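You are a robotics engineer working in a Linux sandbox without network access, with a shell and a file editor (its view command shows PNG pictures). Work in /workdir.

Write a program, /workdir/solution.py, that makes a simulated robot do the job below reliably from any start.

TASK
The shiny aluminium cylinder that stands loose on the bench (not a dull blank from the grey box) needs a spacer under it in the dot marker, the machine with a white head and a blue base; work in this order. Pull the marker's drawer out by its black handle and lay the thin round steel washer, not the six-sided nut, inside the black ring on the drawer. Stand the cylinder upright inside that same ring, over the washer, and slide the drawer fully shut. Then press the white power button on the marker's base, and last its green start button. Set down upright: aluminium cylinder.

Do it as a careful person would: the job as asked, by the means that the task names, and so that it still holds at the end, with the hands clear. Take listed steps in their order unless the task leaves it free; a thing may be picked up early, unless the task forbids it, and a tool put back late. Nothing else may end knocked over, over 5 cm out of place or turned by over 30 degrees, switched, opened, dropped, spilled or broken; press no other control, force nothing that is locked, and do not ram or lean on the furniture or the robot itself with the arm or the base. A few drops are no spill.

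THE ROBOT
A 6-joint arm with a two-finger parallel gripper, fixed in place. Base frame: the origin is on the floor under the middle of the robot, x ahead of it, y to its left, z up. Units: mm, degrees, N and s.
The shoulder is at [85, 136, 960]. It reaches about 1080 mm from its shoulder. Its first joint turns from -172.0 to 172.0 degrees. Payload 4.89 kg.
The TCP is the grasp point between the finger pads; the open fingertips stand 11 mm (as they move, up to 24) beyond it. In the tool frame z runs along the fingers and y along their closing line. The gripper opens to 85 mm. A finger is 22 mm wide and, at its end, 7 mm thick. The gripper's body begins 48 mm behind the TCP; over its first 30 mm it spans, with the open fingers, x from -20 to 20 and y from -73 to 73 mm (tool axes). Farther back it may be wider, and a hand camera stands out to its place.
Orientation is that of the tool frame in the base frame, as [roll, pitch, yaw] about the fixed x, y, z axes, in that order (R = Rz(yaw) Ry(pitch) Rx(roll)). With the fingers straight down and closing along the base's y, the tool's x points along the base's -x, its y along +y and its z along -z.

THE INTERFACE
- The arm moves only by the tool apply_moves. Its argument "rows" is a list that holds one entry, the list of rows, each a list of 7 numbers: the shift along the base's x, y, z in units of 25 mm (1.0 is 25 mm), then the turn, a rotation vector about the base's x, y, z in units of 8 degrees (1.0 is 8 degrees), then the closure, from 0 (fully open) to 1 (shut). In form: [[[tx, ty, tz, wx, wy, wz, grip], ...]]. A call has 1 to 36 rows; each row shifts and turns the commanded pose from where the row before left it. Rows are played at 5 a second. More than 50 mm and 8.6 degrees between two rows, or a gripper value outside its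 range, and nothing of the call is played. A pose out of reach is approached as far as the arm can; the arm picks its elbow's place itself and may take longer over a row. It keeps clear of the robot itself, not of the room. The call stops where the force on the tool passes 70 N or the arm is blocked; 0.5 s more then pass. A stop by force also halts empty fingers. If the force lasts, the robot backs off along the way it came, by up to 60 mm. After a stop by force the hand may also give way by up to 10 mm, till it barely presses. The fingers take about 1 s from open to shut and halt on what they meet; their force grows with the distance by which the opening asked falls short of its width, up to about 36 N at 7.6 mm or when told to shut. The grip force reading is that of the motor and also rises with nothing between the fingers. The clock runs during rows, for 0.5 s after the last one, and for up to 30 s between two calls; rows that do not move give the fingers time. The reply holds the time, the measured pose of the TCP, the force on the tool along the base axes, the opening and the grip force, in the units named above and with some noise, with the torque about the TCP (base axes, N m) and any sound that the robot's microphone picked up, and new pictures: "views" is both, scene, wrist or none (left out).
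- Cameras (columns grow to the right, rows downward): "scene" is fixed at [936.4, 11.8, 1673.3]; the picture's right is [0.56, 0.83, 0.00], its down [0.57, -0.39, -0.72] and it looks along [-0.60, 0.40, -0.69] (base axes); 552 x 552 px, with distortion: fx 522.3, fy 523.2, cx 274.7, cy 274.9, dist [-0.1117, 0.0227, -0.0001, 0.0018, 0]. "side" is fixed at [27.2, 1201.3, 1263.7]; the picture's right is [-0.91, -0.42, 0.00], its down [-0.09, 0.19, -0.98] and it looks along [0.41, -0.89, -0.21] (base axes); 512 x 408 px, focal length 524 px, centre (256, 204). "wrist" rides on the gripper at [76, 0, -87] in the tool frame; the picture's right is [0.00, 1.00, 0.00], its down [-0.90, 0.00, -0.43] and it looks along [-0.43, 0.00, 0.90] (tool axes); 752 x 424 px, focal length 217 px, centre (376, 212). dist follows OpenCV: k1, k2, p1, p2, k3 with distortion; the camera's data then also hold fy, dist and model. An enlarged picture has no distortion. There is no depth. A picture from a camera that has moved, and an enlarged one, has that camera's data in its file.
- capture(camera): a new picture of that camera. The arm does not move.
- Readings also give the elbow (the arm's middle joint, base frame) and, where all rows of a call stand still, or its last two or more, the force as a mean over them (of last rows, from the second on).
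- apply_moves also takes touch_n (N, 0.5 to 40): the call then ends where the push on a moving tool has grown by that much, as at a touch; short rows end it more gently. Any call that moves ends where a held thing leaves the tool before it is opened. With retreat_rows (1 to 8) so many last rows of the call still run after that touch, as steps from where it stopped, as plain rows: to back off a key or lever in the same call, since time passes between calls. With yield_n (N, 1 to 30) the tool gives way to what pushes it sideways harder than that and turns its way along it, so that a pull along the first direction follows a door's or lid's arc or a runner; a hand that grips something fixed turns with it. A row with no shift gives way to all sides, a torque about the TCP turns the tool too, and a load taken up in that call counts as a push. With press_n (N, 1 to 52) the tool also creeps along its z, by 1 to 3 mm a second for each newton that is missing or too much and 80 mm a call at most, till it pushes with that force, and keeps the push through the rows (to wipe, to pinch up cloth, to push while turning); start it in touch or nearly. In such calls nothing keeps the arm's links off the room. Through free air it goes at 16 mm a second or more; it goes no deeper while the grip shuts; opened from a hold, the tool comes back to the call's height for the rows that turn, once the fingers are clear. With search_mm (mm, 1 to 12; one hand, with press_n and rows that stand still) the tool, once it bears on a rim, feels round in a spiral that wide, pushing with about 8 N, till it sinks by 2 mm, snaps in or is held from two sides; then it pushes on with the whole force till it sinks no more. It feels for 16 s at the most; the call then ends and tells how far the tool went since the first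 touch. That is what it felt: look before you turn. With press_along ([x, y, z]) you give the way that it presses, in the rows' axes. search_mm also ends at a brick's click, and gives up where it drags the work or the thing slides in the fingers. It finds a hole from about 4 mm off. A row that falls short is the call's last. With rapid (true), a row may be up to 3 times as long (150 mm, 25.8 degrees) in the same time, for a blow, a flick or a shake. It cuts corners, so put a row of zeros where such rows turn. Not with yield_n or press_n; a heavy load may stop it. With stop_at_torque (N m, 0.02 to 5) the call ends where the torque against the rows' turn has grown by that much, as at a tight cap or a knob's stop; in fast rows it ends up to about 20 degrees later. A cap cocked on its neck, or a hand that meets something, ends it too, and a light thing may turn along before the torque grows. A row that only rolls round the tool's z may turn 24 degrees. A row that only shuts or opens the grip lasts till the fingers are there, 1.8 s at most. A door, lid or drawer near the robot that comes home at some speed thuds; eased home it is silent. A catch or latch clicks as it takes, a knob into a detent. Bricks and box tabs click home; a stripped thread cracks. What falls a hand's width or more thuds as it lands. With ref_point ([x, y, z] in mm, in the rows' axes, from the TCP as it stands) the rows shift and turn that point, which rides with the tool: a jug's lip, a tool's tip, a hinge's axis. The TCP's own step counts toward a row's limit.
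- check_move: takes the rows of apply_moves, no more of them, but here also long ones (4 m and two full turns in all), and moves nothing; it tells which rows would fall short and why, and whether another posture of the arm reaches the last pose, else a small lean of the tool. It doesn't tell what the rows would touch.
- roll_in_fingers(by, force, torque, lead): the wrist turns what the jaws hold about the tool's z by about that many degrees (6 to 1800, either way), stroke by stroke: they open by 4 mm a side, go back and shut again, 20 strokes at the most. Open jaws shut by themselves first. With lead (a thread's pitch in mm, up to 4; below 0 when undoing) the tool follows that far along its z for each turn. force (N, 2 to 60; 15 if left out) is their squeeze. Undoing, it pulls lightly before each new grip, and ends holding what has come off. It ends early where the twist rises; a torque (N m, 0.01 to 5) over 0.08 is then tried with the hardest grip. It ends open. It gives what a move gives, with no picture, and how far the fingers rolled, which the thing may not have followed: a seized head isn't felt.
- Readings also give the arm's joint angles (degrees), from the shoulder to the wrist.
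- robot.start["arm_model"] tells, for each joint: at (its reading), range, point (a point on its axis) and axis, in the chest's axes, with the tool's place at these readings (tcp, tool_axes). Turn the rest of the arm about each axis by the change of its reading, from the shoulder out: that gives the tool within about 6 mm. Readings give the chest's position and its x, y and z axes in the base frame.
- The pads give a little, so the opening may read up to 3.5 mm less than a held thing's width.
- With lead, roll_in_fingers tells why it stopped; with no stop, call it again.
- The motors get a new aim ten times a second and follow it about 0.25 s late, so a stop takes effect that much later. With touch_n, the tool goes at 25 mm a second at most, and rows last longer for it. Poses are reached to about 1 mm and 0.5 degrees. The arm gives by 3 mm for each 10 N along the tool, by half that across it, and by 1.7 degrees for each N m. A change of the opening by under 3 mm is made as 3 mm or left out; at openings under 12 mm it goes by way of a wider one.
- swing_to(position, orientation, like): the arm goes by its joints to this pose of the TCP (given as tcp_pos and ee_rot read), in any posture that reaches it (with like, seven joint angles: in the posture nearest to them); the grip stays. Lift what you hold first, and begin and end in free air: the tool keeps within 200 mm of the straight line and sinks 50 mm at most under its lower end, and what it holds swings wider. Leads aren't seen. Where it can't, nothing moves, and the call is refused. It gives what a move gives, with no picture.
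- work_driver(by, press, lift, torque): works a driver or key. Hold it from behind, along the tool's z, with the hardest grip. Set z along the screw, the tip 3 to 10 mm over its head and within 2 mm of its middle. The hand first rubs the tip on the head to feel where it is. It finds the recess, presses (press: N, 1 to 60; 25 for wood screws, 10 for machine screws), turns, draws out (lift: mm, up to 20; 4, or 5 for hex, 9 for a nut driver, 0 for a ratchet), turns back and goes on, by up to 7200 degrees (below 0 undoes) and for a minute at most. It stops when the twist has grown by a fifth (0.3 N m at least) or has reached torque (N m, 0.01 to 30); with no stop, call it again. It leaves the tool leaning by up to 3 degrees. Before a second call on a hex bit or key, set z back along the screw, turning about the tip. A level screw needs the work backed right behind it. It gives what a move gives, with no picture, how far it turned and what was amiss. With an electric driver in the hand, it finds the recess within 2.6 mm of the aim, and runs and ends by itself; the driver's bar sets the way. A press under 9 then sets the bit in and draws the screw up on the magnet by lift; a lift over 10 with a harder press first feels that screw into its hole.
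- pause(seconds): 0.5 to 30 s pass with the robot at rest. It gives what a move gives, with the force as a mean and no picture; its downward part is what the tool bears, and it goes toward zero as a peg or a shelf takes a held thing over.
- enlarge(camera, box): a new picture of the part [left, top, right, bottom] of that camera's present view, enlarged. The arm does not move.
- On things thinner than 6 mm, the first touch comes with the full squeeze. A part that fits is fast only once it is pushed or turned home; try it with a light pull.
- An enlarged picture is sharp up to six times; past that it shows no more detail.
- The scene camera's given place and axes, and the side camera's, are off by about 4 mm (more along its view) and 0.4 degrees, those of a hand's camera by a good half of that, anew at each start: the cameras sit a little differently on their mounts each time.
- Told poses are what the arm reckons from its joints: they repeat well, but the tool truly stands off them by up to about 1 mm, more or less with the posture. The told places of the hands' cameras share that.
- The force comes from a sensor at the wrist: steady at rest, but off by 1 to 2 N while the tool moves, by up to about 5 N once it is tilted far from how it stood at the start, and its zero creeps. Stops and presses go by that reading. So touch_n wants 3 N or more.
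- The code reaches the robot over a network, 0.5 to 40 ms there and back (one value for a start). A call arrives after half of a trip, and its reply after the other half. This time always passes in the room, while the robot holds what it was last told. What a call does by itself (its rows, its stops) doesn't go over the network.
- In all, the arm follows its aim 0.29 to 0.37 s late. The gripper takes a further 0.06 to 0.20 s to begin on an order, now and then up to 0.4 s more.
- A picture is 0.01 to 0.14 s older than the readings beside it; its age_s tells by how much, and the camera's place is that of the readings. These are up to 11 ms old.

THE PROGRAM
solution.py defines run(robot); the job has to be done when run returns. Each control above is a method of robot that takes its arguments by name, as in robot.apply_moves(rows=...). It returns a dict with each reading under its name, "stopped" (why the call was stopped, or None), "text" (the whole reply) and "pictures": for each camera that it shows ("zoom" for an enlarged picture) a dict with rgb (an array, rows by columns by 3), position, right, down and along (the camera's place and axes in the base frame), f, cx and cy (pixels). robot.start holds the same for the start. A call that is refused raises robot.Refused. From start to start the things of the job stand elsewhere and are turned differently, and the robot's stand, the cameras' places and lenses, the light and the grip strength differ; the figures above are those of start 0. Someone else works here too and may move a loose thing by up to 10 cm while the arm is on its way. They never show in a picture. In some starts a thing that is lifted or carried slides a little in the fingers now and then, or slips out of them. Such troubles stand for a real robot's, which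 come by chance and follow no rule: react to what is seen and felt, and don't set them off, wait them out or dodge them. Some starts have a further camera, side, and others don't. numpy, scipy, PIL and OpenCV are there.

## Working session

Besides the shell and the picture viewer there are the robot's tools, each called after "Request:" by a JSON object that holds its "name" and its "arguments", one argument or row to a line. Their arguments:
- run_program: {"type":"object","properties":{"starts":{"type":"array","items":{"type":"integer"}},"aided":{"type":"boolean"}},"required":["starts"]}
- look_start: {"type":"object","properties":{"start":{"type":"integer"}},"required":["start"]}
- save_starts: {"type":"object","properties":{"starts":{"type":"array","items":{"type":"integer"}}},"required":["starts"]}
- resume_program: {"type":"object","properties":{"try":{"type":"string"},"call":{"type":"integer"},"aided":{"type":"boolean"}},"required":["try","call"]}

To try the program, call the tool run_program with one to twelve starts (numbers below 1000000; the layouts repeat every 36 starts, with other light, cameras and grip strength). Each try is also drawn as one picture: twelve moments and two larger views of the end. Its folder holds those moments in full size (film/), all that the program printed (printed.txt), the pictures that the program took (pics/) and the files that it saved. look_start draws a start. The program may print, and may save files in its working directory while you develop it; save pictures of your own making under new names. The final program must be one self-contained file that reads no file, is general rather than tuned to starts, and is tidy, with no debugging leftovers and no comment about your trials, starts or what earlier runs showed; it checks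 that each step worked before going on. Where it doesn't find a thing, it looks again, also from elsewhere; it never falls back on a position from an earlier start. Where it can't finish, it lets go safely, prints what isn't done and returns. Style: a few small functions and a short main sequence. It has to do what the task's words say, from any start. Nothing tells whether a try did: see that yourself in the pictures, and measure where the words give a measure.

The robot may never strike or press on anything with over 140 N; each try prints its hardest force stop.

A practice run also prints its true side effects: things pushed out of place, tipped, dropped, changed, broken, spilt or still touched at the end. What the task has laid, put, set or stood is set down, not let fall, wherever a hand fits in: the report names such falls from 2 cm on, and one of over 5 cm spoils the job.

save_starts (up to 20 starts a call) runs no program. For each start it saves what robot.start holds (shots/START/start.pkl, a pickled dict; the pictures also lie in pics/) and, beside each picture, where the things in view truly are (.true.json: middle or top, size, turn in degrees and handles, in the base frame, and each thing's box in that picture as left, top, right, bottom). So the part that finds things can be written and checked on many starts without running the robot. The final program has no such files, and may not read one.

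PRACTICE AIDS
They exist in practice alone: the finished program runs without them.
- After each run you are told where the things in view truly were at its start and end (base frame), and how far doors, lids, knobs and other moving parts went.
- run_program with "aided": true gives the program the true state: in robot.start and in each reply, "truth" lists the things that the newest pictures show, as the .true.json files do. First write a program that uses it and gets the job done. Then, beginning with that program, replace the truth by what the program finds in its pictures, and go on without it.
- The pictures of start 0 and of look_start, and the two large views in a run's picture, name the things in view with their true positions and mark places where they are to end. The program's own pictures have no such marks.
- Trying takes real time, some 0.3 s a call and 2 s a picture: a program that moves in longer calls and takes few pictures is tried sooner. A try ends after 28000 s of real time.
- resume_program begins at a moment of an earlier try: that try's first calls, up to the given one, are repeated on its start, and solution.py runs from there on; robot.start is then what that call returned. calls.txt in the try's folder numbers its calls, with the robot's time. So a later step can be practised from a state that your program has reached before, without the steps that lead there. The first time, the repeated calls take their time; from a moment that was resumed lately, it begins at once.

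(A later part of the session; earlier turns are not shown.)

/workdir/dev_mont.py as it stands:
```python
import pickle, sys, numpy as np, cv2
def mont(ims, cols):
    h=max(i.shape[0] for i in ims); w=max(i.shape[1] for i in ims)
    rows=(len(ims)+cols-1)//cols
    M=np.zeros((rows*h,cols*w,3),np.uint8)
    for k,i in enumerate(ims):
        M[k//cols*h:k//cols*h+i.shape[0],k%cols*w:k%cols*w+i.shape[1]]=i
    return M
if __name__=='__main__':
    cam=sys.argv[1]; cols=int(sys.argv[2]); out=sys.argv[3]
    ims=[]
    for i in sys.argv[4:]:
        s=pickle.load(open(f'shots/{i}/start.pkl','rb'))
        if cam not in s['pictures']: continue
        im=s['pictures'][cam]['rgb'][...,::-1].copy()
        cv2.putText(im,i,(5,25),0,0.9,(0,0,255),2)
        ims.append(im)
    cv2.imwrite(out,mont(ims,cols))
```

View /workdir/view/s1.png

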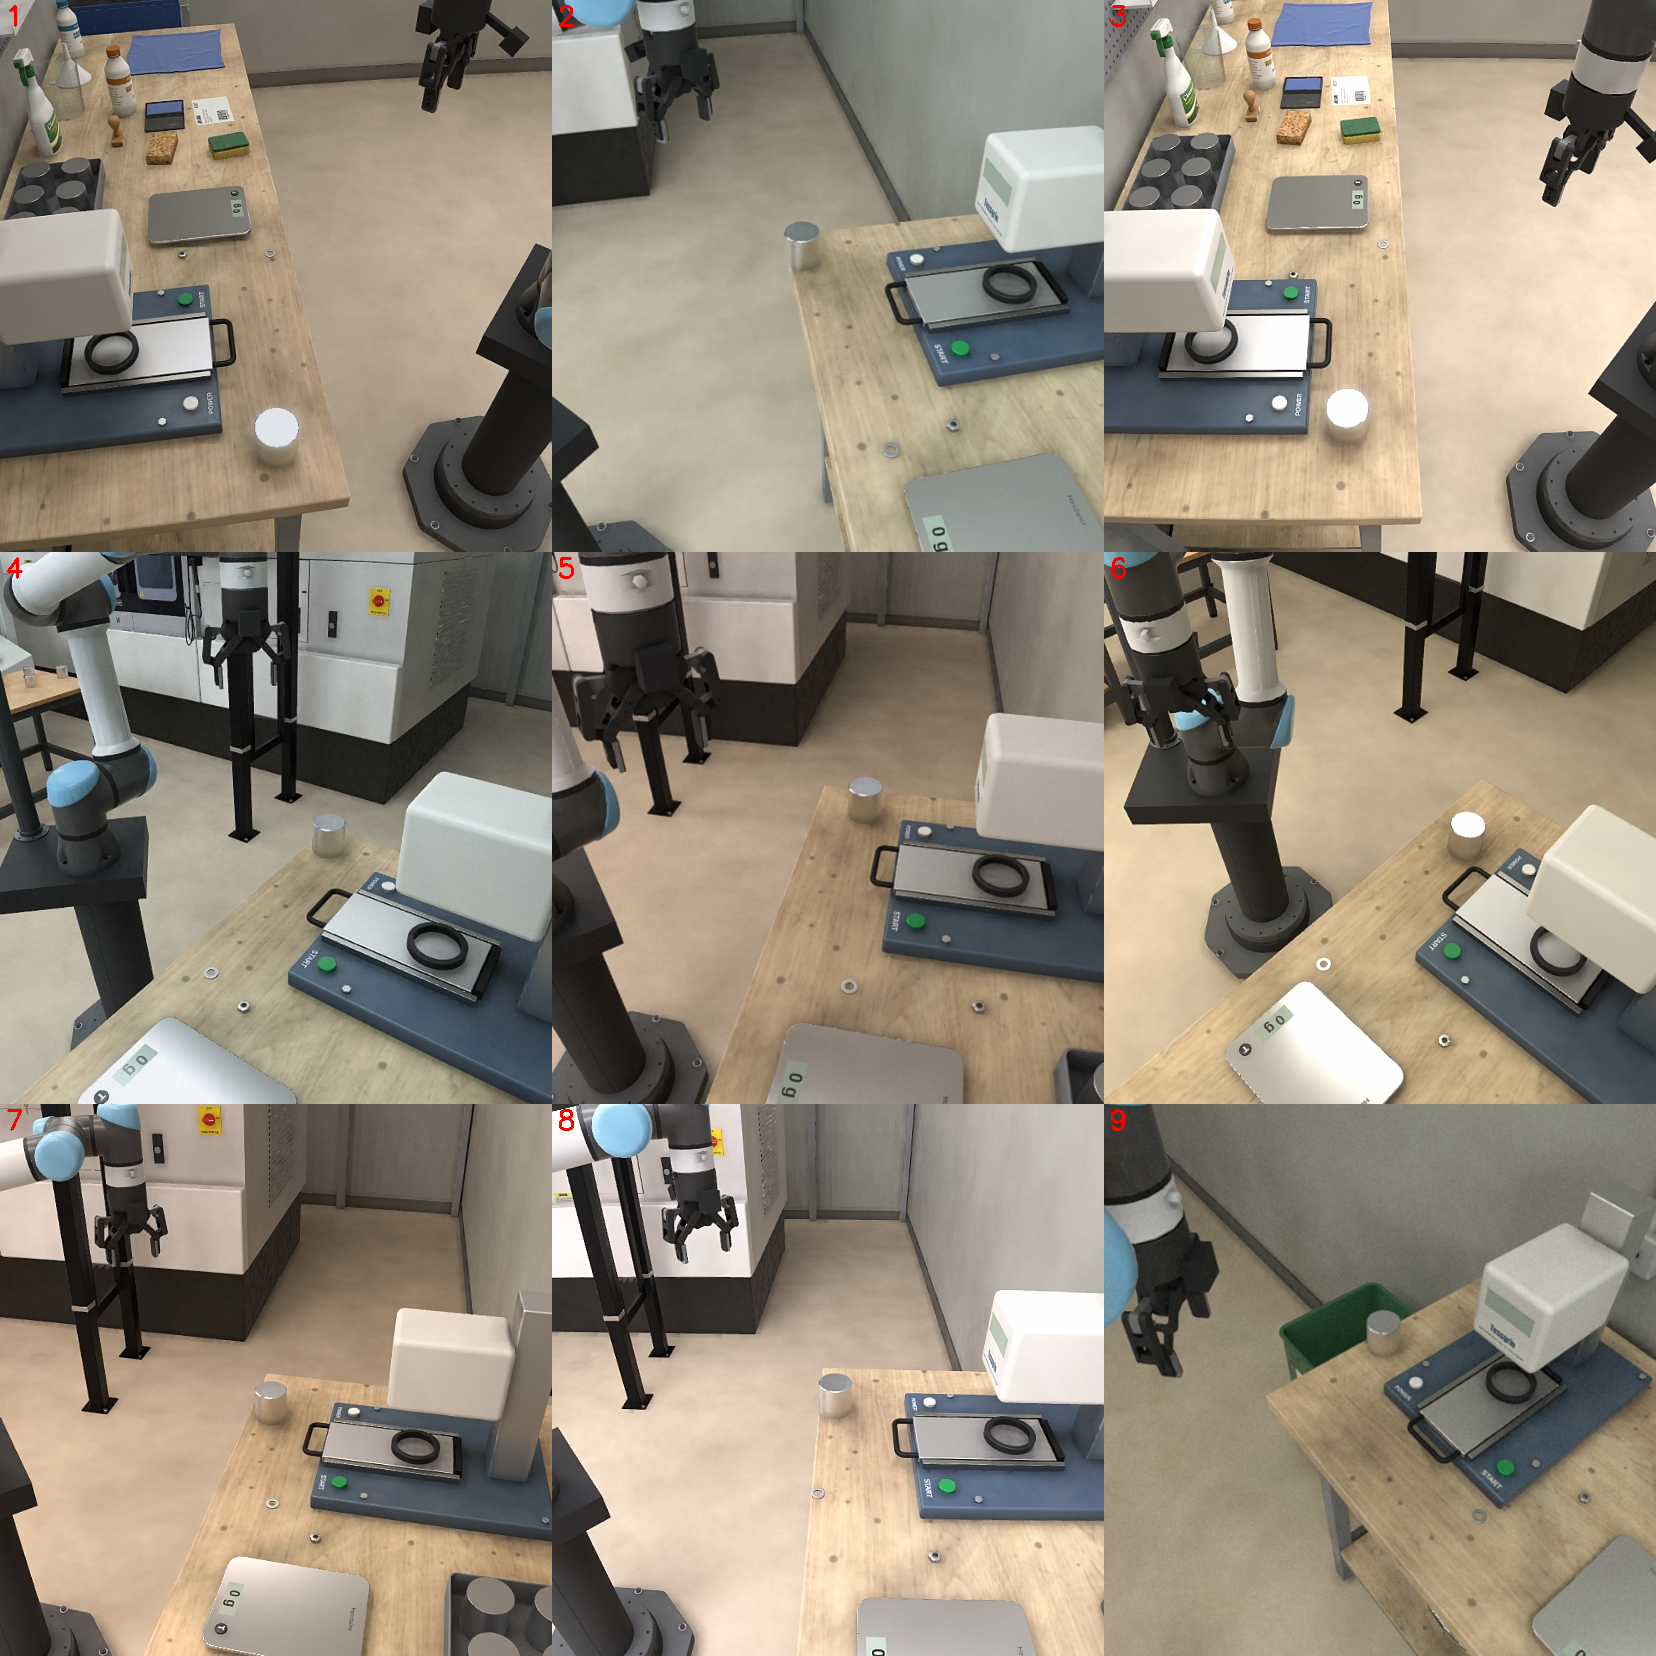

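View /workdir/view/s2.png

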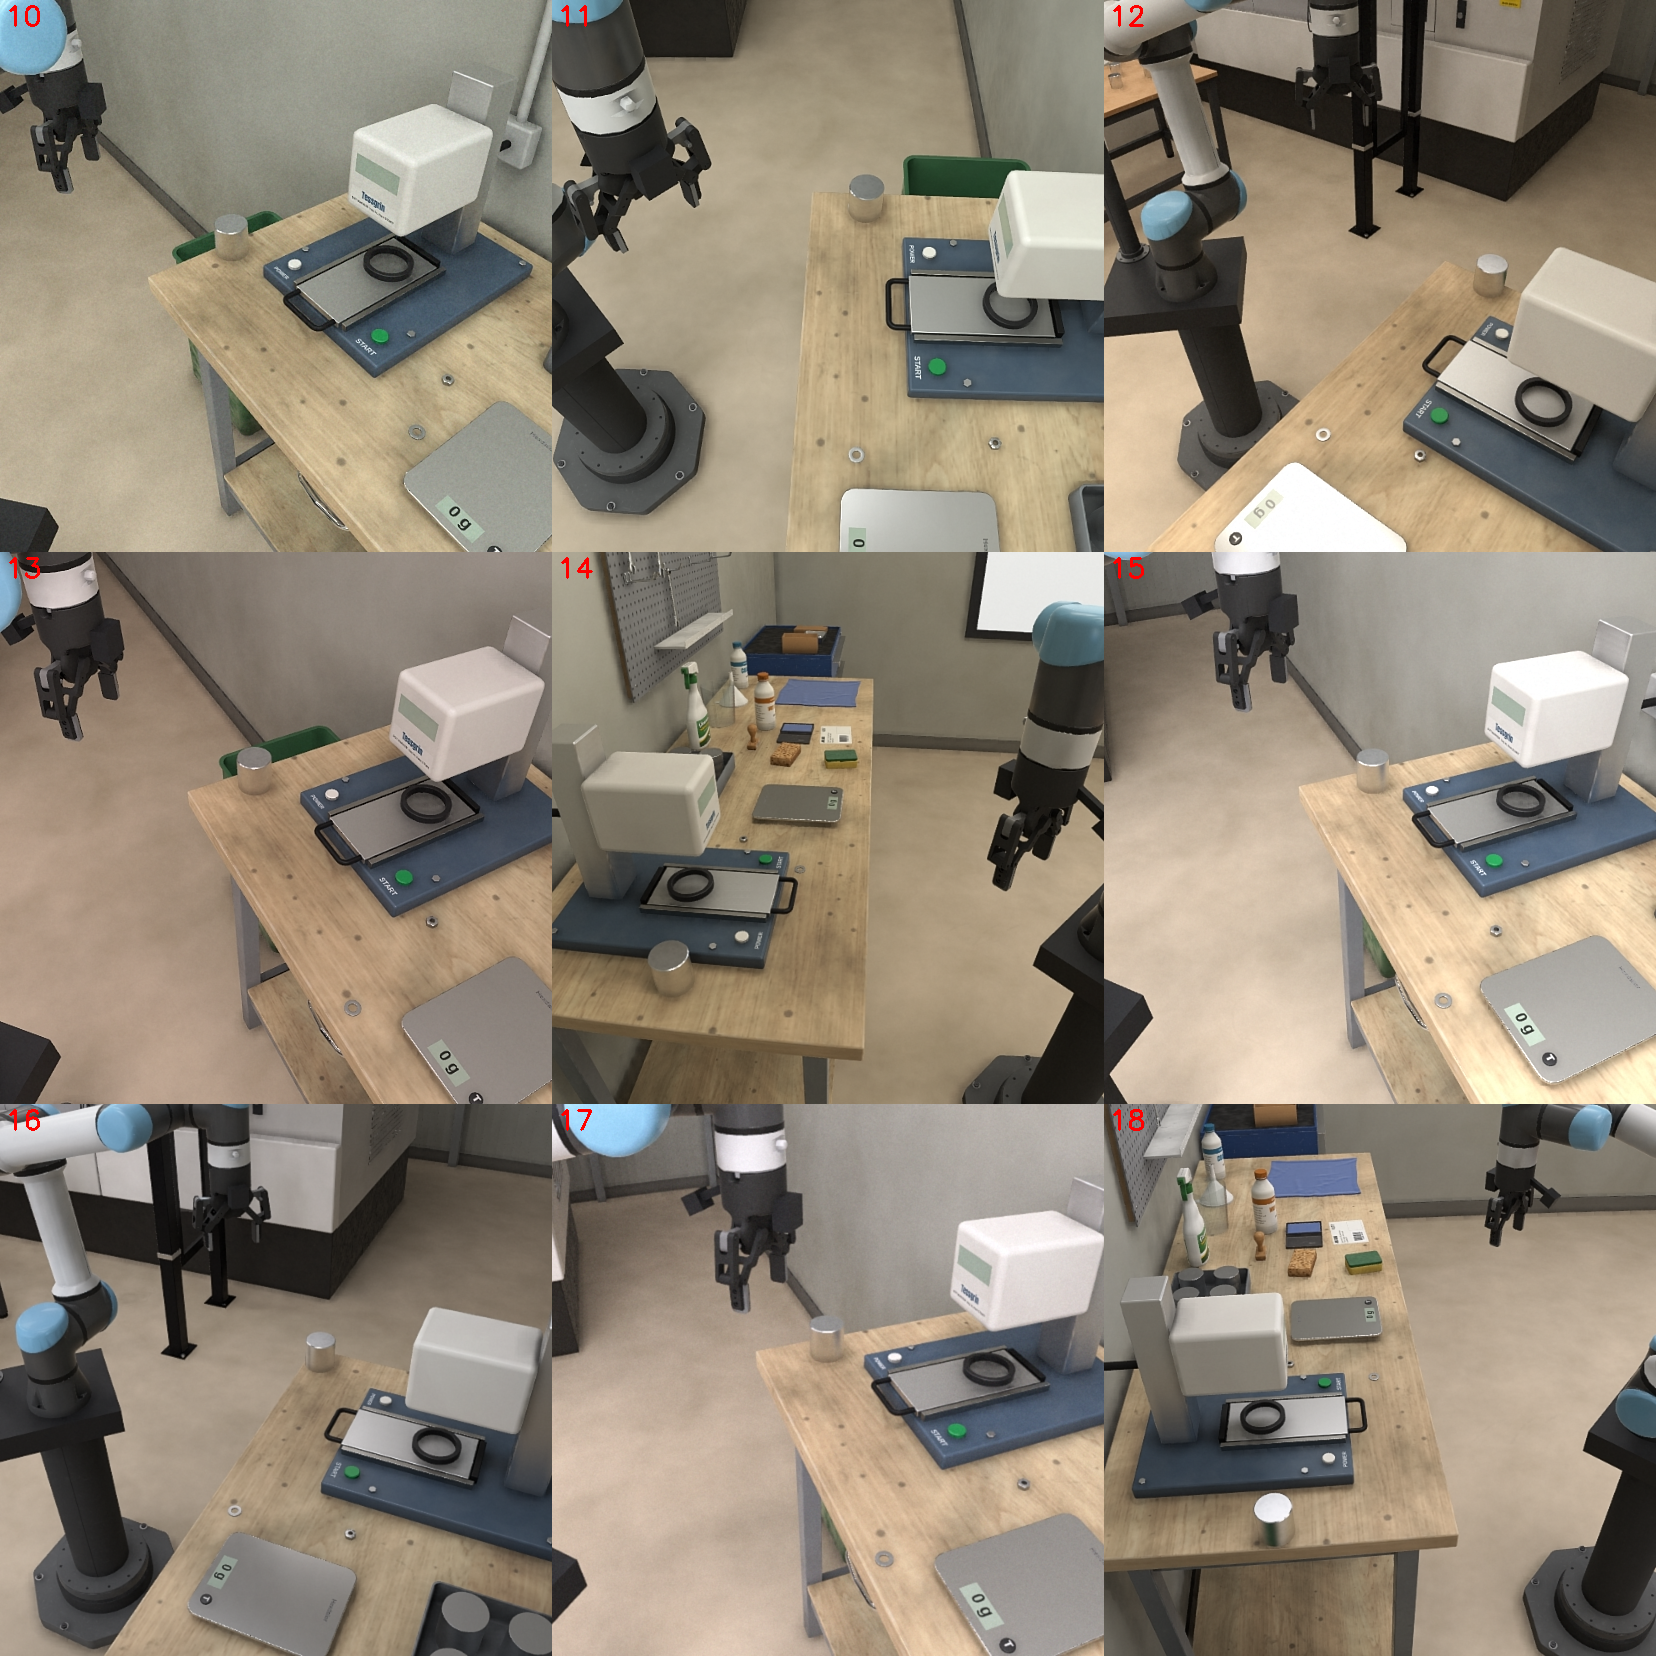

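```bash
cd /workdir; mkdir -p dev; cat > dev/base.py <<'E'
import numpy as np, cv2, pickle
from scipy.spatial.transform import Rotation as Rot
Z=np.array([0,0,1.])
def down(h): return Rot.from_euler('z',h,degrees=True)*Rot.from_euler('y',180,degrees=True)
class Arm:
    def __init__(s,robot):
        s.r=robot; s.last=robot.start; s.grip=0.; s.n=0
    @property
    def pos(s): return np.array(s.last['tcp_pos'])
    @property
    def rot(s): return Rot.from_euler('xyz',s.last['ee_rot'],degrees=True)
    def log(s,tag):
        l=s.last
        print(tag,'t',l['t'],l['tcp_pos'],l['ee_rot'],'F',l['force'],'T',l['torque'],'op',l['opening'],l['grip_force'],l['stopped'],{k:v for k,v in l.items() if k not in('t','tcp_pos','ee_rot','force','torque','opening','grip_force','stopped','text','pictures','truth','elbow','chest position','chest axes','joint angles')})
    def rows(s,rows,tag='',**k):
        s.last=s.r.apply_moves(rows=[[list(map(float,r)) for r in rows]],**k); s.log(tag); return s.last
    def go(s,p,R=None,grip=None,step=35,still=1,tag='',**k):
        if grip is not None: s.grip=grip
        d=np.array(p)-s.pos; w=np.zeros(3) if R is None else (R*s.rot.inv()).as_rotvec(degrees=True)
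        n=int(max(1,np.ceil(np.linalg.norm(d)/step),np.ceil(np.linalg.norm(w)/8)))
        return s.rows([[*(d/n/25),*(w/n/8),s.grip]]*n+[[0]*6+[s.grip]]*still,tag+' ->'+str(np.round(p,1)),**k)
    def jaw(s,g,n=3,**k):
        s.grip=g; return s.rows([[0]*6+[g]]*n,'jaw %.2f'%g,**k)
    def snap(s,name,cam='wrist',box=None):
        r=s.r.capture(camera=cam) if box is None else s.r.enlarge(camera=cam,box=box)
        p=r['pictures'][cam if box is None else 'zoom']
        pickle.dump(dict(p,tcp=s.last['tcp_pos'],rot=s.last['ee_rot'],opening=s.last['opening'],truth=r.get('truth')),open(name+'.pkl','wb'))
        return r
E
cat dev/base.py > solution.py; cat >> solution.py <<'E'
def run(robot):
    a=Arm(robot)
    T={t['name']:t for t in robot.start['truth']}
    nest=np.array(T['marker nest']['top']); u=np.array([-1,-1,0])/2**.5; v=np.array([-1,1,0])/2**.5
    M=lambda U,V,z: np.array([*(nest+U*u+V*v)[:2],z])
    a.go(M(200,0,1200),down(45),tag='over')
    r=a.snap('over'); print(r['text']); print({k:(v if k!='pictures' else {c:{x:y for x,y in p.items() if x!='rgb'} for c,p in v.items()}) for k,v in r.items() if k not in ('truth','text')})
    r=a.snap('over_z',box=[251,100,501,300]); print(r['text']); print({k:(v if k!='pictures' else {c:{x:(y if x!='rgb' else y.shape) for x,y in p.items()} for c,p in v.items()}) for k,v in r.items() if k not in ('truth','text')})
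    a.go(M(200,0,1060),down(45),tag='low')
    a.snap('low'); a.snap('low_z',box=[226,60,526,360])
    a.snap('side_z','side',box=[0,120,280,400])
    a.go(M(200,0,1060),down(-45),grip=.62,tag='turn')
    a.snap('turn')
    a.go(M(200,0,990),down(-45),tag='turn')
    a.snap('turn2'); a.snap('side_z2','side',box=[120,180,280,340])
    a.go(M(200,0,1060),down(45),tag='turn')
    # fingertip length against opening
    for g in (0,.3,.5,.6,.65,.72,.85,1.):
        a.go(M(215,-150,960),down(45),grip=g,still=4)
        a.go(M(215,-150,932),down(45))
        a.go(M(215,-150,900),down(45),step=2,touch_n=4,still=0,tag='touch')
        print(a.last['text'] if g==0 else '')
        a.last=robot.pause(seconds=.5); a.log('pause')
        a.rows([[0]*6+[g]]*2,'zero rows')
        a.rows([[0,0,1/25,0,0,0,g]]+[[0]*6+[g]]*2,'up1')
        a.rows([[0,0,1/25,0,0,0,g]]+[[0]*6+[g]]*2,'up1')
        a.go(M(215,-150,960))
E
```

```text
(no output)
```

Request:
{"name": "run_program", "arguments": {
  "starts": [0],
  "aided": true
}}

```text
start 0: the program ran to its end; ended at 102 s after 77 calls; force stops 0; side effects: none; picture: runs/002_start0/film.png
truly, at the start (base frame, mm): marker drawer middle [566.0, 594.0, 939.0], slid to 0.0 (shut 0.0, open 160.0); washer middle [593.0, 309.0, 901.0], turned 61.0 degrees; marker nest top [601.0, 629.0, 944.0], turned 45.0 degrees; turned aluminium part middle [243.0, 621.0, 934.0], turned 131.0 degrees; marker power button middle [435.0, 619.0, 935.0], slid to -0.0 (shut 0.0, open 4.0); marker start button middle [591.0, 463.0, 935.0], slid to -0.0 (shut 0.0, open 4.0); bench scale tare button middle [735.0, 148.0, 919.0], slid to -0.0 (shut 0.0, open 2.0)
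truly, at the end (base frame, mm): marker drawer middle [566.0, 594.0, 939.0], slid to 0.0 (shut 0.0, open 160.0); washer middle [593.0, 309.0, 901.0], turned 61.0 degrees; marker nest top [601.0, 629.0, 944.0], turned 45.0 degrees; turned aluminium part middle [243.0, 621.0, 934.0], turned 131.0 degrees; marker power button middle [435.0, 619.0, 935.0], slid to -0.0 (shut 0.0, open 4.0); marker start button middle [591.0, 463.0, 935.0], slid to -0.0 (shut 0.0, open 4.0); nut middle [628.0, 345.0, 904.0], turned 45.0 degrees; bench scale middle [757.0, 247.0, 909.0], turned -45.0 degrees; marking stylus middle [601.0, 629.0, 1052.0], slid to -0.0 (shut 0.0, open 24.0); bench scale tare button middle [735.0, 148.0, 919.0], slid to -0.0 (shut 0.0, open 2.0); raw aluminium blank middle [926.0, 466.0, 938.0], turned 169.0 degrees; raw aluminium blank middle [993.0, 399.0, 938.0], turned 107.0 degrees
truly, parts that move: marker drawer slides from 0 (shut) to 160 (open) mm: 0 at the start, 0 to 0 on the way, 0 at the end; marker power button slides from 0 (shut) to 4 (open) mm: -0 at the start, -0 to -0 on the way, -0 at the end; marker start button slides from 0 (shut) to 4 (open) mm: -0 at the start, -0 to -0 on the way, -0 at the end; bench scale tare button slides from 0 (shut) to 2 (open) mm: -0 at the start, -0 to -0 on the way, -0 at the end; marking stylus slides from 0 (shut) to 24 (open) mm: -0 at the start, -0 to -0 on the way, -0 at the end
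.1, 371.0, 925.0] [180.0, 0.0, -135.0] F [0.0, 0.0, 0.4] T [0.0, 0.0, 0.01] op 12.2 0.1 None {'mean force': [0.17, 0.07, 0.34], "joints allow a turn about the tool's z of": [190.0, -150.0]}
up1 t 90.0 [555.9, 371.1, 925.9] [180.0, 0.0, -135.0] F [-0.6, 0.7, 0.5] T [-0.1, -0.07, 0.01] op 12.2 0.0 None {'mean force': [-0.46, 0.7, 0.41], "joints allow a turn about the tool's z of": [190.0, -150.0]}
 ->[555.  370.9 960. ] t 91.0 [554.4, 370.7, 960.2] [180.0, 0.0, -135.0] F [-0.9, 0.6, 0.2] T [-0.07, -0.12, 0.0] op 12.2 0.1 None {"joints allow a turn about the tool's z of": [190.0, -150.0]}
 ->[555.  370.9 960. ] t 93.1 [555.4, 370.8, 959.5] [180.0, 0.0, -135.0] F [-0.7, 0.3, 0.6] T [-0.04, -0.08, 0.01] op 0.0 25.7 None {'mean force': [-0.55, 0.21, 0.56], "joints allow a turn about the tool's z of": [190.0, -150.0]}
 ->[555.  370.9 932. ] t 94.2 [554.6, 370.8, 932.0] [180.0, 0.0, -135.0] F [-0.1, 0.1, 0.8] T [0.0, -0.01, 0.02] op 0.0 25.6 None {"joints allow a turn about the tool's z of": [190.0, -150.0]}
touch ->[555.  370.9 900. ] t 96.1 [554.5, 370.5, 923.6] [180.0, 0.0, -135.0] F [0.0, -0.2, 1.7] T [0.04, -0.03, 0.02] op 0.0 25.8 stopped in row 7: the force on the tool changed by as much as was asked; the commanded pose now lies on the row's line, as far along as the tool got {"joints allow a turn about the tool's z of": [190.0, -150.0], 'stopped in row 7': "the force on the tool changed by as much as was asked; the commanded pose now lies on the row's line, as far along as the tool got"}

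pause t 97.2 [554.5, 370.5, 923.6] [180.0, 0.0, -135.0] F [-0.3, -0.4, 1.3] T [0.06, -0.04, 0.02] op 0.0 25.2 None {'mean force': [-0.19, -0.37, 1.57]}
zero rows t 98.2 [554.6, 370.5, 923.6] [180.0, 0.0, -135.0] F [-0.3, -0.7, 1.3] T [0.1, -0.04, 0.02] op 0.0 25.5 None {'mean force': [-0.23, -0.43, 1.45], "joints allow a turn about the tool's z of": [190.0, -150.0]}
up1 t 99.5 [554.4, 370.7, 924.5] [180.0, 0.0, -135.0] F [-0.1, 0.2, 0.5] T [-0.02, -0.01, 0.02] op 0.0 25.3 None {'mean force': [-0.14, 0.01, 0.75], "joints allow a turn about the tool's z of": [190.0, -150.0]}
up1 t 100.8 [554.5, 370.5, 925.5] [180.0, 0.0, -135.0] F [-0.3, 0.1, 0.1] T [0.01, -0.05, 0.01] op 0.0 25.7 None {'mean force': [-0.22, 0.04, 0.38], "joints allow a turn about the tool's z of": [190.0, -150.0]}
 ->[555.  370.9 960. ] t 101.9 [555.3, 371.2, 960.0] [180.0, 0.0, -135.0] F [-0.5, 0.4, 0.6] T [-0.06, -0.06, 0.0] op 0.0 25.4 None {"joints allow a turn about the tool's z of": [190.0, -150.0]}
```

```bash
cd /workdir; ls runs/002_start0 runs/002_start0/pics; sed -e "s/, \"joints allow[^}]*}/}/; s/{\"joints allow[^}]*}//" runs/002_start0/printed.txt | cut -c1-700 | head -60; grep -E "^touch|^pause" runs/002_start0/printed.txt | cut -c1-130
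```

```text
runs/002_start0:
calls.txt
film
film.png
low.pkl
low_z.pkl
over.pkl
over_z.pkl
pics
printed.txt
side_z.pkl
side_z2.pkl
solution.py
turn.pkl
turn2.pkl

runs/002_start0/pics:
000_scene.json
000_scene.png
000_side.json
000_side.png
000_wrist.json
000_wrist.png
002_wrist.json
002_wrist.png
003_zoom.json
003_zoom.png
006_wrist.json
006_wrist.png
007_zoom.json
007_zoom.png
008_zoom.json
008_zoom.png
010_wrist.json
010_wrist.png
012_wrist.json
012_wrist.png
013_zoom.json
013_zoom.png
over ->[ 459.6  487.6 1200. ] t 3.5 [458.6, 487.4, 1200.5] [-179.8, -0.2, -135.1] F [-0.3, 0.1, 1.0] T [0.0, -0.03, 0.02] op 85.3 0.1 None 
taken
{'stopped': None, 'taken': '', 'pictures': {'wrist': {'position': array([ 404.9,  434.3, 1288.4]), 'right': array([-0.7055,  0.7087, -0.0019]), 'down': array([0.6398, 0.6383, 0.4281]), 'along': array([ 0.3046,  0.3008, -0.9038]), 'f': 217.0, 'cx': 376.0, 'cy': 212.0, 'age_s': 0.017}}}
2.12 times; it has an f, cx and cy of its own
{'stopped': None, '2.12 times; it has an f, cx and cy of its own': '', 'pictures': {'zoom': {'position': array([ 404.9,  434.3, 1288.4]), 'right': array([-0.7055,  0.7087, -0.0018]), 'down': array([0.6399, 0.6382, 0.4282]), 'along': array([ 0.3046,  0.3009, -0.9037]), 'f': 460.0, 'cx': 376.0, 'cy': 237.4, 'age_s': 0.047, 'rgb': (424, 752, 3)}}}
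low ->[ 459.6  487.6 1060. ] t 5.5 [460.2, 487.5, 1059.6] [-180.0, 0.2, -135.1] F [-0.7, 0.3, 0.9] T [-0.03, -0.09, 0.01] op 85.3 0.1 None 
turn ->[ 459.6  487.6 1060. ] t 8.9 [458.9, 487.1, 1059.7] [179.8, 0.2, 135.4] F [-0.4, 0.2, 0.3] T [-0.02, -0.04, 0.01] op 32.8 0.1 None 
turn ->[459.6 487.6 990. ] t 10.2 [459.6, 488.0, 989.4] [179.9, -0.3, 134.9] F [-0.3, -0.6, 0.7] T [0.08, -0.04, 0.02] op 32.8 0.1 None 
turn ->[ 459.6  487.6 1060. ] t 13.6 [459.6, 487.9, 1060.8] [-179.8, -0.2, -135.0] F [-0.6, 0.9, 0.1] T [-0.12, -0.08, -0.01] op 32.8 0.0 None 
 ->[555.  370.9 960. ] t 16.3 [554.7, 370.6, 960.4] [-179.9, 0.2, -135.0] F [-0.7, 0.5, 0.2] T [-0.09, -0.07, 0.0] op 85.3 0.1 None {'mean force': [-0.38, 0.29, 0.17]}
 ->[555.  370.9 932. ] t 17.4 [555.4, 371.5, 931.5] [179.6, 0.1, -135.0] F [-0.4, 0.1, 0.4] T [-0.02, -0.04, 0.03] op 85.3 0.1 None 
touch ->[555.  370.9 900. ] t 20.5 [555.2, 371.3, 910.4] [-179.9, 0.2, -135.0] F [0.7, 0.8, 1.9] T [-0.08, 0.12, 0.0] op 85.3 0.1 stopped in row 13: the force on the tool changed by as much as was asked; the commanded pose now lies on the row's line, as far along as the tool got 
t: 20.5
tcp_pos: [555.2, 371.3, 910.4]
ee_rot: [-179.9, 0.2, -135.0]
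force: [0.7, 0.8, 1.9]
torque: [-0.08, 0.12, 0.0]
opening: 85.3
grip_force: 0.1
joint angles: [24.4, 23.0, 0.0, 97.6, 120.8, 90.0, -20.6]
elbow: [207.8, 75.0, 1351.0]
joints allow a turn about the tool's z of: [190.0, -150.0]
chest position: [-0.1, -0.0, 960.1]
chest axes: [[1.0, 0.0, 0.0], [0.0, 1.0, 0.0], [0.0, 0.0, 1.0]]
stopped in row 13: the force on the tool changed by as much as was asked; the commanded pose now lies on the row's line, as far along as the tool got
pause t 21.5 [555.2, 371.3, 910.4] [-179.9, 0.2, -135.0] F [0.5, 0.8, 1.8] T [-0.11, 0.09, 0.01] op 85.3 0.3 None {'mean force': [0.53, 0.72, 1.97]}
zero rows t 22.6 [555.2, 371.3, 910.4] [-179.9, 0.2, -135.0] F [0.4, 0.6, 1.8] T [-0.07, 0.08, 0.01] op 85.3 0.5 None {'mean force': [0.53, 0.67, 1.9]}
up1 t 23.9 [555.3, 371.3, 911.5] [-179.9, 0.2, -135.0] F [-0.2, 0.6, 0.9] T [-0.07, -0.02, 0.02] op 85.3 0.1 None {'mean force': [-0.03, 0.56, 0.98]}
up1 t 25.2 [555.6, 371.1, 912.6] [-179.9, 0.2, -135.0] F [-0.3, 0.1, 1.1] T [-0.01, -0.03, -0.01] op 85.3 0.0 None {'mean force': [-0.32, 0.15, 0.98]}
 ->[555.  370.9 960. ] t 26.5 [554.9, 370.7, 959.7] [-179.9, 0.3, -135.0] F [-0.2, 0.8, 0.6] T [-0.1, -0.03, 0.0] op 85.3 0.1 None 
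 ->[555.  370.9 960. ] t 28.2 [553.9, 371.1, 959.4] [-179.8, -0.2, -135.0] F [0.0, 0.0, -0.7] T [0.0, 0.03, 0.0] op 59.0 0.0 None {'mean force': [0.16, 0.15, -0.63]}
 ->[555.  370.9 932. ] t 29.2 [556.0, 370.5, 932.8] [179.7, -0.4, -135.0] F [-0.3, 0.6, 0.4] T [-0.07, -0.03, 0.01] op 59.0 0.1 None 
touch ->[555.  370.9 900. ] t 31.9 [555.4, 370.9, 918.7] [179.7, 0.1, -135.0] F [-0.1, 0.5, 1.1] T [-0.03, 0.0, 0.01] op 59.0 0.1 stopped in row 10: the force on the tool changed by as much as was asked; the commanded pose now lies on the row's line, as far along as the tool got 

pause t 32.9 [555.4, 370.8, 918.8] [179.7, 0.2, -135.0] F [-0.5, 0.5, 1.2] T [-0.04, -0.04, 0.01] op 59.0 0.1 None {'mean force': [-0.38, 0.65, 1.18]}
zero rows t 34.0 [555.4, 370.8, 918.8] [179.7, 0.2, -135.0] F [-0.5, 0.6, 1.2] T [-0.06, -0.04, 0.01] op 59.0 0.0 None {'mean force': [-0.36, 0.56, 1.12]}
up1 t 35.2 [555.3, 370.9, 920.0] [179.6, 0.2, -135.0] F [0.7, 0.2, 1.1] T [-0.02, 0.11, 0.02] op 59.0 0.0 None {'mean force': [0.58, 0.36, 0.87]}
up1 t 36.5 [555.5, 370.9, 920.8] [179.6, 0.2, -135.0] F [-0.1, 0.1, 0.8] T [-0.01, 0.0, 0.0] op 59.0 0.1 None {'mean force': [0.13, 0.28, 0.91]}
 ->[555.  370.9 960. ] t 37.8 [554.4, 370.6, 960.2] [179.6, 0.2, -135.0] F [-0.1, -0.3, 0.0] T [0.05, -0.01, 0.0] op 59.0 0.1 None 
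 ->[555.  370.9 960. ] t 39.5 [555.1, 371.6, 960.0] [-179.7, -0.2, -135.0] F [-0.5, -0.3, 0.4] T [0.06, -0.05, 0.0] op 42.5 0.0 None {'mean force': [-0.45, -0.11, 0.37]}
 ->[555.  370.9 932. ] t 40.6 [554.8, 370.8, 931.4] [180.0, 0.2, -135.0] F [0.2, 0.3, 1.0] T [-0.01, 0.04, 0.02] op 42.5 0.0 None 
touch ->[555.  370.9 900. ] t 42.7 [555.4, 370.4, 921.7] [180.0, 0.1, -135.0] F [-0.5, 0.8, 1.4] T [-0.11, -0.08, 0.02] op 42.5 0.0 stopped in row 8: the force on the tool changed by as much as was asked; the commanded pose now lies on the row's line, as far along as the tool got 

pause t 43.8 [555.4, 370.4, 921.7] [180.0, 0.2, -135.0] F [-0.5, 0.7, 1.2] T [-0.1, -0.06, 0.02] op 42.5 0.1 None {'mean force': [-0.65, 0.67, 1.22]}
zero rows t 44.8 [555.4, 370.4, 921.7] [180.0, 0.2, -135.0] F [-0.7, 0.8, 1.1] T [-0.11, -0.09, 0.02] op 42.5 0.1 None {'mean force': [-0.7, 0.68, 1.12]}
up1 t 46.1 [555.4, 370.3, 922.7] [180.0, 0.2, -135.0] F [-0.9, 0.1, 1.0] T [-0.01, -0.11, 0.0] op 42.5 0.1 None {'mean force': [-1.01, -0.02, 0.91]}
up1 t 47.4 [555.2, 370.2, 923.7] [180.0, 0.2, -135.0] F [-0.3, -0.1, 0.7] T [0.02, -0.03, 0.01] op 42.5 0.1 None {'mean force': [-0.33, -0.19, 0.69]}
 ->[555.  370.9 960. ] t 48.7 [554.9, 370.9, 960.2] [180.0, 0.2, -135.0] F [-0.4, 0.7, 0.2] T [-0.12, -0.04, 0.0] op 42.5 0.1 None 
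 ->[555.  370.9 960. ] t 50.4 [554.9, 371.3, 959.1] [-179.9, -0.3, -135.0] F [-0.2, 1.1, 0.3] T [-0.16, -0.04, 0.01] op 34.6 0.0 None {'mean force': [-0.19, 1.0, 0.29]}
 ->[555.  370.9 932. ] t 51.5 [554.8, 370.8, 931.9] [180.0, 0.2, -135.0] F [-0.4, -0.1, 0.6] T [0.02, -0.05, 0.02] op 34.6 0.0 None 
touch ->[555.  370.9 900. ] t 53.5 [554.6, 370.8, 922.6] [180.0, 0.1, -135.0] F [-0.6, 0.4, 2.1] T [-0.04, -0.08, 0.01] op 34.6 0.1 stopped in row 7: the force on the tool changed by as much as was asked; the commanded pose now lies on the row's line, as far along as the tool got 

pause t 54.5 [554.6, 370.8, 922.7] [180.0, 0.2, -135.0] F [-0.5, 0.3, 1.6] T [-0.04, -0.04, 0.02] op 34.6 0.1 None {'mean force': [-0.57, 0.3, 1.75]}
zero rows t 55.6 [554.6, 370.8, 922.7] [180.0, 0.2, -135.0] F [-0.4, 0.2, 1.8] T [-0.02, -0.03, 0.01] op 34.6 0.1 None {'mean force': [-0.64, 0.34, 1.68]}
up1 t 56.9 [554.6, 370.7, 923.9] [180.0, 0.2, -135.0] F [-0.4, 0.4, 0.9] T [-0.06, -0.06, 0.02] op 34.6 0.1 None {'mean force': [-0.4, 0.23, 0.96]}
up1 t 58.2 [554.5, 370.9, 924.7] [180.0, 0.2, -135.0] F [-0.7, 0.3, 0.9] T [-0.03, -0.1, 0.01] op 34.6 0.0 None {'mean force': [-0.67, 0.4, 0.91]}
 ->[555.  370.9 960. ] t 59.5 [555.8, 370.8, 960.5] [180.0, 0.2, -135.0] F [0.1, 1.0, 0.1] T [-0.15, 0.01, -0.01] op 34.6 0.0 None 
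 ->[555.  370.9 960. ] t 61.2 [555.0, 371.4, 959.6] [-179.9, -0.3, -135.0] F [-0.9, 1.2, 1.0] T [-0.15, -0.13, 0.0] op 29.2 0.0 None {'mean force': [-0.71, 0.6, 0.92]}
 ->[555.  370.9 932. ] t 62.3 [554.3, 370.7, 932.3] [180.0, 0.2, -135.0] F [-0.1, 0.5, -0.2] T [-0.06, -0.01, 0.02] op 29.2 0.0 None 
touch ->[555.  370.9 900. ] t 64.2 [554.5, 370.1, 923.2] [180.0, 0.1, -135.0] F [0.1, 0.3, 2.0] T [-0.02, 0.04, 0.02] op 29.2 0.1 stopped in row 7: the force on the tool changed by as much as was asked; the commanded pose now lies on the row's line, as far along as the tool got 
touch ->[555.  370.9 900. ] t 20.5 [555.2, 371.3, 910.4] [-179.9, 0.2, -135.0] F [0.7, 0.8, 1.9] T [-0.08, 0.12, 0.0] op 85.3 0.1 
pause t 21.5 [555.2, 371.3, 910.4] [-179.9, 0.2, -135.0] F [0.5, 0.8, 1.8] T [-0.11, 0.09, 0.01] op 85.3 0.3 None {'mean force': [
touch ->[555.  370.9 900. ] t 31.9 [555.4, 370.9, 918.7] [179.7, 0.1, -135.0] F [-0.1, 0.5, 1.1] T [-0.03, 0.0, 0.01] op 59.0 0.1 
pause t 32.9 [555.4, 370.8, 918.8] [179.7, 0.2, -135.0] F [-0.5, 0.5, 1.2] T [-0.04, -0.04, 0.01] op 59.0 0.1 None {'mean force': 
touch ->[555.  370.9 900. ] t 42.7 [555.4, 370.4, 921.7] [180.0, 0.1, -135.0] F [-0.5, 0.8, 1.4] T [-0.11, -0.08, 0.02] op 42.5 0.
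pause t 43.8 [555.4, 370.4, 921.7] [180.0, 0.2, -135.0] F [-0.5, 0.7, 1.2] T [-0.1, -0.06, 0.02] op 42.5 0.1 None {'mean force': [
touch ->[555.  370.9 900. ] t 53.5 [554.6, 370.8, 922.6] [180.0, 0.1, -135.0] F [-0.6, 0.4, 2.1] T [-0.04, -0.08, 0.01] op 34.6 0.
pause t 54.5 [554.6, 370.8, 922.7] [180.0, 0.2, -135.0] F [-0.5, 0.3, 1.6] T [-0.04, -0.04, 0.02] op 34.6 0.1 None {'mean force': 
touch ->[555.  370.9 900. ] t 64.2 [554.5, 370.1, 923.2] [180.0, 0.1, -135.0] F [0.1, 0.3, 2.0] T [-0.02, 0.04, 0.02] op 29.2 0.1 
pause t 65.2 [554.5, 370.1, 923.2] [180.0, 0.2, -135.0] F [0.2, 0.0, 1.6] T [0.01, 0.05, 0.02] op 29.2 0.1 None {'mean force': [0.
touch ->[555.  370.9 900. ] t 74.9 [555.0, 371.1, 923.4] [-179.9, -0.3, -135.0] F [-0.4, 0.4, 1.1] T [0.01, -0.07, 0.0] op 23.8 0.
pause t 75.9 [555.0, 371.1, 923.4] [-179.9, -0.3, -135.0] F [-0.5, 0.3, 0.6] T [-0.01, -0.06, 0.02] op 23.8 0.3 None {'mean force'
touch ->[555.  370.9 900. ] t 85.3 [555.3, 370.2, 923.9] [180.0, 0.0, -135.0] F [0.0, 0.2, 1.4] T [0.0, -0.03, 0.02] op 12.2 0.1 s
pause t 86.3 [555.3, 370.2, 923.9] [180.0, 0.0, -135.0] F [0.0, -0.4, 0.9] T [0.05, 0.0, 0.01] op 12.2 0.1 None {'mean force': [-0
touch ->[555.  370.9 900. ] t 96.1 [554.5, 370.5, 923.6] [180.0, 0.0, -135.0] F [0.0, -0.2, 1.7] T [0.04, -0.03, 0.02] op 0.0 25.8
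pause t 97.2 [554.5, 370.5, 923.6] [180.0, 0.0, -135.0] F [-0.3, -0.4, 1.3] T [0.06, -0.04, 0.02] op 0.0 25.2 None {'mean force': 
```

```bash
cd /workdir; cat > dev/m.py <<'E'
import sys, cv2, numpy as np
sys.path.insert(0,'/workdir')
from dev_mont import mont
out=sys.argv[1]; cols=int(sys.argv[2]); sc=float(sys.argv[3])
ims=[]
for f in sys.argv[4:]:
    im=cv2.imread(f)
    if sc!=1: im=cv2.resize(im,None,fx=sc,fy=sc,interpolation=cv2.INTER_AREA if sc<1 else cv2.INTER_CUBIC)
    cv2.putText(im,f.split('/')[1][:16]+' '+f.split('/')[-1][:-4],(3,14),0,0.45,(0,0,255),1)
    ims.append(im)
cv2.imwrite(out,mont(ims,cols))
E
cd /workdir; P=runs/002_start0/pics; python3 dev/m.py view/a.png 2 1 $P/002_wrist.png $P/003_zoom.png $P/006_wrist.png $P/007_zoom.png $P/010_wrist.png $P/012_wrist.png $P/008_zoom.png $P/013_zoom.png
```

```text
(no output)
```

View /workdir/view/a.png

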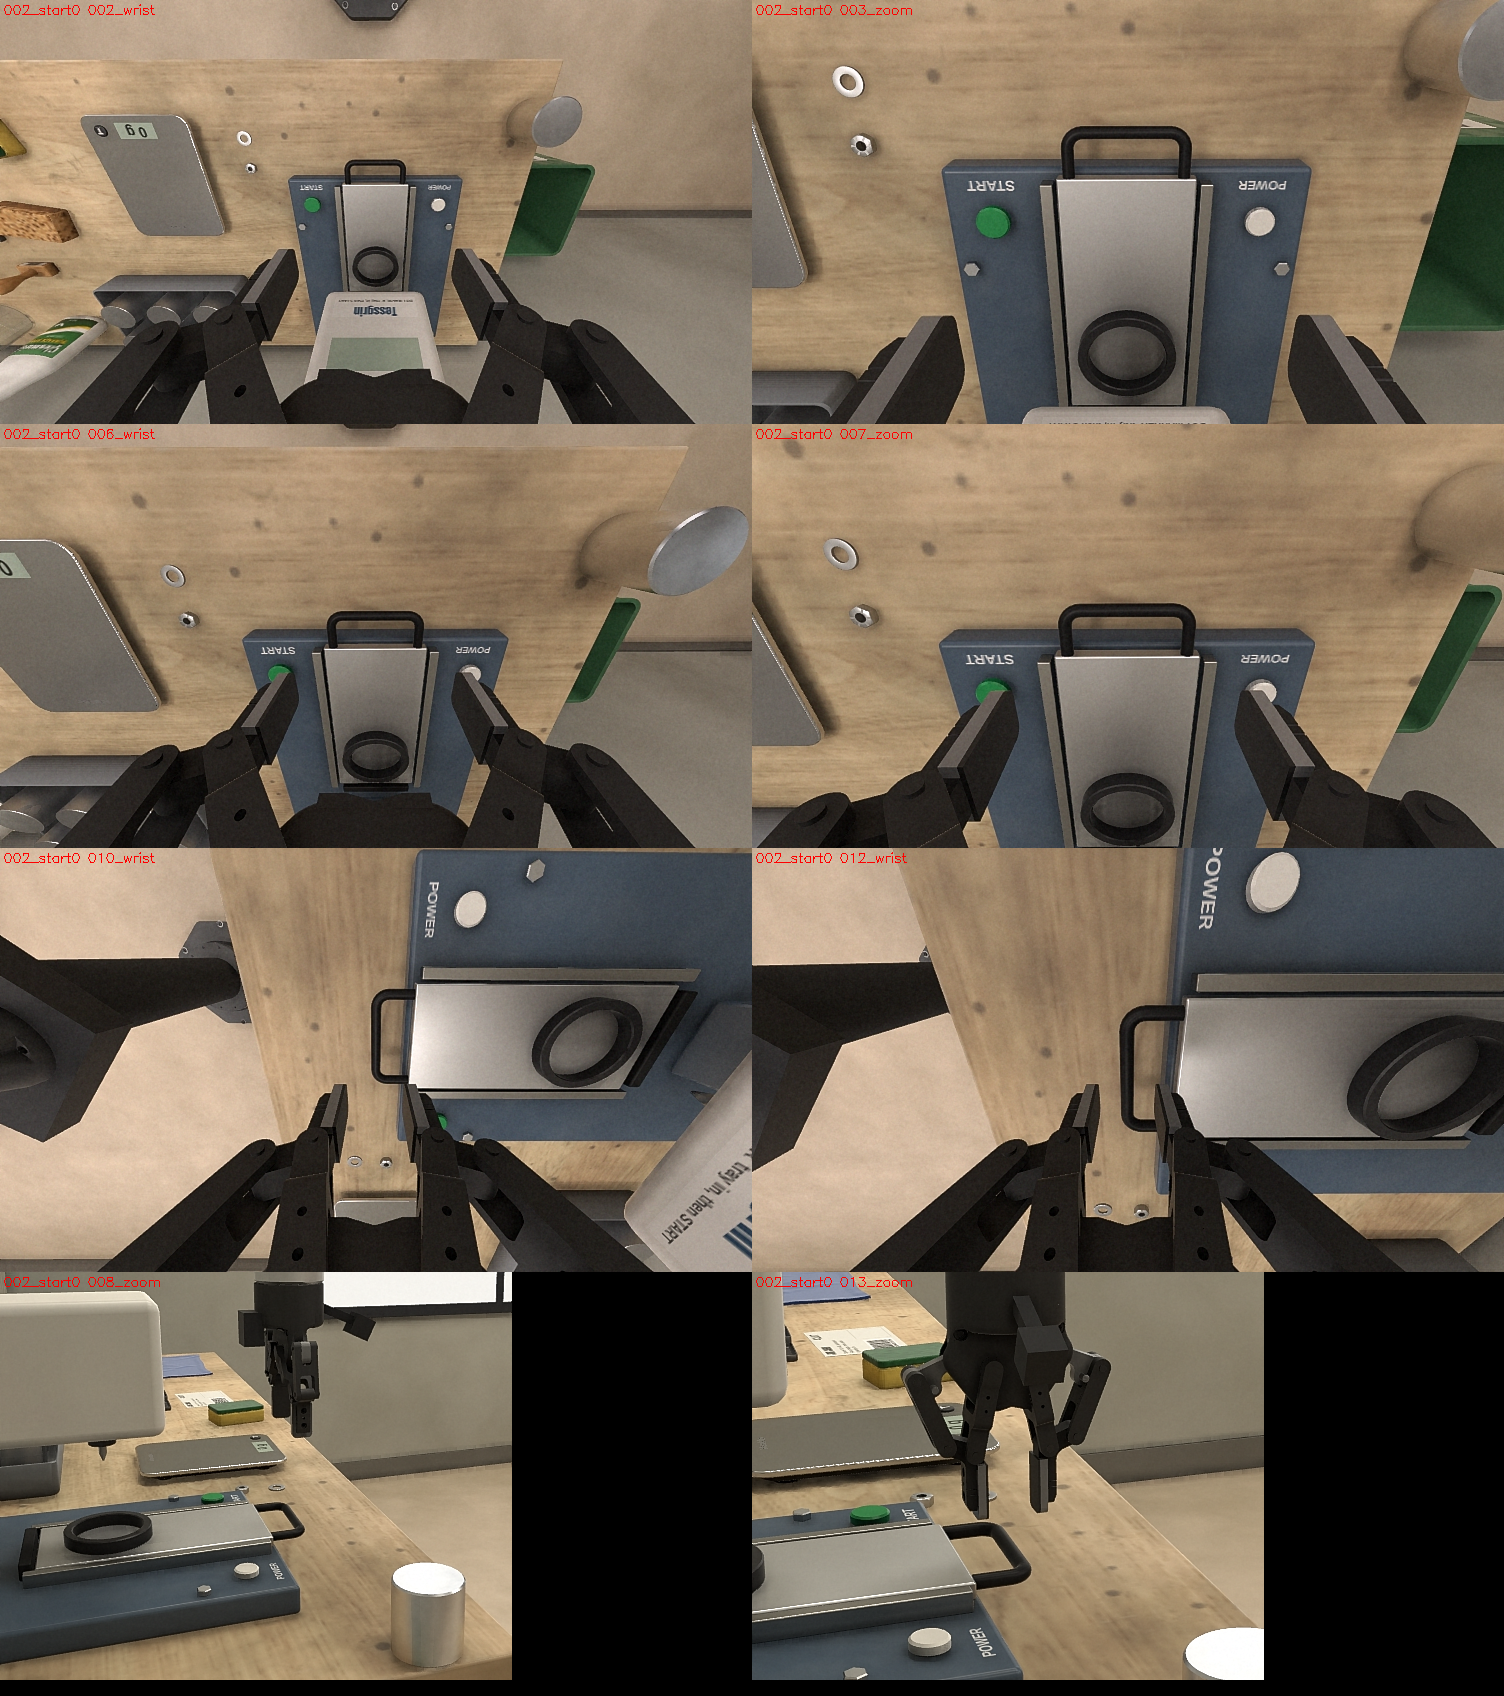

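```bash
cd /workdir; cat > dev/geo.py <<'E'
import numpy as np, cv2, pickle, json
def project(p,P):
    d=np.asarray(P,float)-p['position']
    z=d@p['along']; x=d@p['right']/z; y=d@p['down']/z
    if p.get('dist') is not None:
        k1,k2,p1,p2,k3=p['dist']; r=x*x+y*y; g=1+r*(k1+r*(k2+r*k3))
        x,y=x*g+2*p1*x*y+p2*(r+2*x*x), y*g+p1*(r+2*y*y)+2*p2*x*y
    return np.stack([p['cx']+p['f']*x,p['cy']+p.get('fy',p['f'])*y],-1)
def ray(p,px):
    d=p['along']+p['right']*(px[0]-p['cx'])/p['f']+p['down']*(px[1]-p['cy'])/p['f']
    return d/np.linalg.norm(d)
def ortho(p,o,ex,ey,xs,ys):
    P=np.array(o)+xs[None,:,None]*ex+ys[:,None,None]*ey
    uv=project(p,P).astype(np.float32)-.5
    return cv2.remap(p['rgb'],uv[...,0],uv[...,1],cv2.INTER_CUBIC)
def load(f):
    if f.endswith('.pkl'): return pickle.load(open(f,'rb'))
    p={k:(np.array(v) if isinstance(v,list) else v) for k,v in json.load(open(f[:-4]+'.json')).items()}
    p['rgb']=cv2.imread(f)[...,::-1].copy(); return p
E
cat > dev/t1.py <<'E'
import sys; sys.path.insert(0,'dev')
from geo import *
u=np.array([-1,-1,0])/2**.5; v=np.array([-1,1,0])/2**.5
ims=[]
for n,z in (('over_z',944),('turn',944),('over_z',956),('turn',956)):
    p=load(f'runs/002_start0/{n}.pkl')
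    im=ortho(p,[601,629,z],u,v,np.arange(-80,230,.4),np.arange(-150,150,.4))[...,::-1].copy()
    for U in range(-80,230,20):
        x=int((U+80)/.4); cv2.line(im,(x,0),(x,750),(0,255,255),1) if U%40==0 else 0; cv2.putText(im,str(U),(x,12),0,.4,(0,0,255))
    for V in range(-140,150,20):
        y=int((V+150)/.4); cv2.line(im,(0,y),(800,y),(0,255,255),1) if V%40==0 else 0; cv2.putText(im,str(V),(0,y),0,.4,(0,0,255))
    ims.append(im)
cv2.imwrite('view/a.png',np.vstack([np.hstack(ims[:2]),np.hstack(ims[2:])]))
p=load('runs/002_start0/side_z.pkl'); q=load('runs/002_start0/over.pkl')
def hit(p,px,n,c):
    r=ray(p,px); t=(c-p['position']@n)/(r@n); P=p['position']+t*r; d=P-[601,629,0]; return np.round([d@u,d@v,d[2]],1)
o=np.array([601,629,0])
for name,px,V in (('head front bottom',(165,1442-1272),65),('head front top',(160,1295-1272),65),('stylus',(103,1461-1272),0),('ring top L',(65,1529-1272),0),('ring top R',(152,1523-1272),0),('base corner top',(299,1590-1272),145),('base corner bot',(299,1612-1272),145)):
    print(name,hit(p,px,v,o@v+V))
for px in ((328,292),(425,292)): print(hit(q,px,np.array([0,0,1]),1045))
E
python3 dev/t1.py
```

```text
head front bottom [  56.6   65.  1058.8]
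head front top [  60.1   65.  1201.7]
stylus [  -1.8    0.  1026.7]
ring top L [-44.1   0.  957.4]
ring top R [ 42.9   0.  952.1]
base corner top [167.5 145.  920.7]
base corner bot [167.  145.  897.6]
[  28.   -72.2 1045. ]
[  27.9   73.6 1045. ]
```

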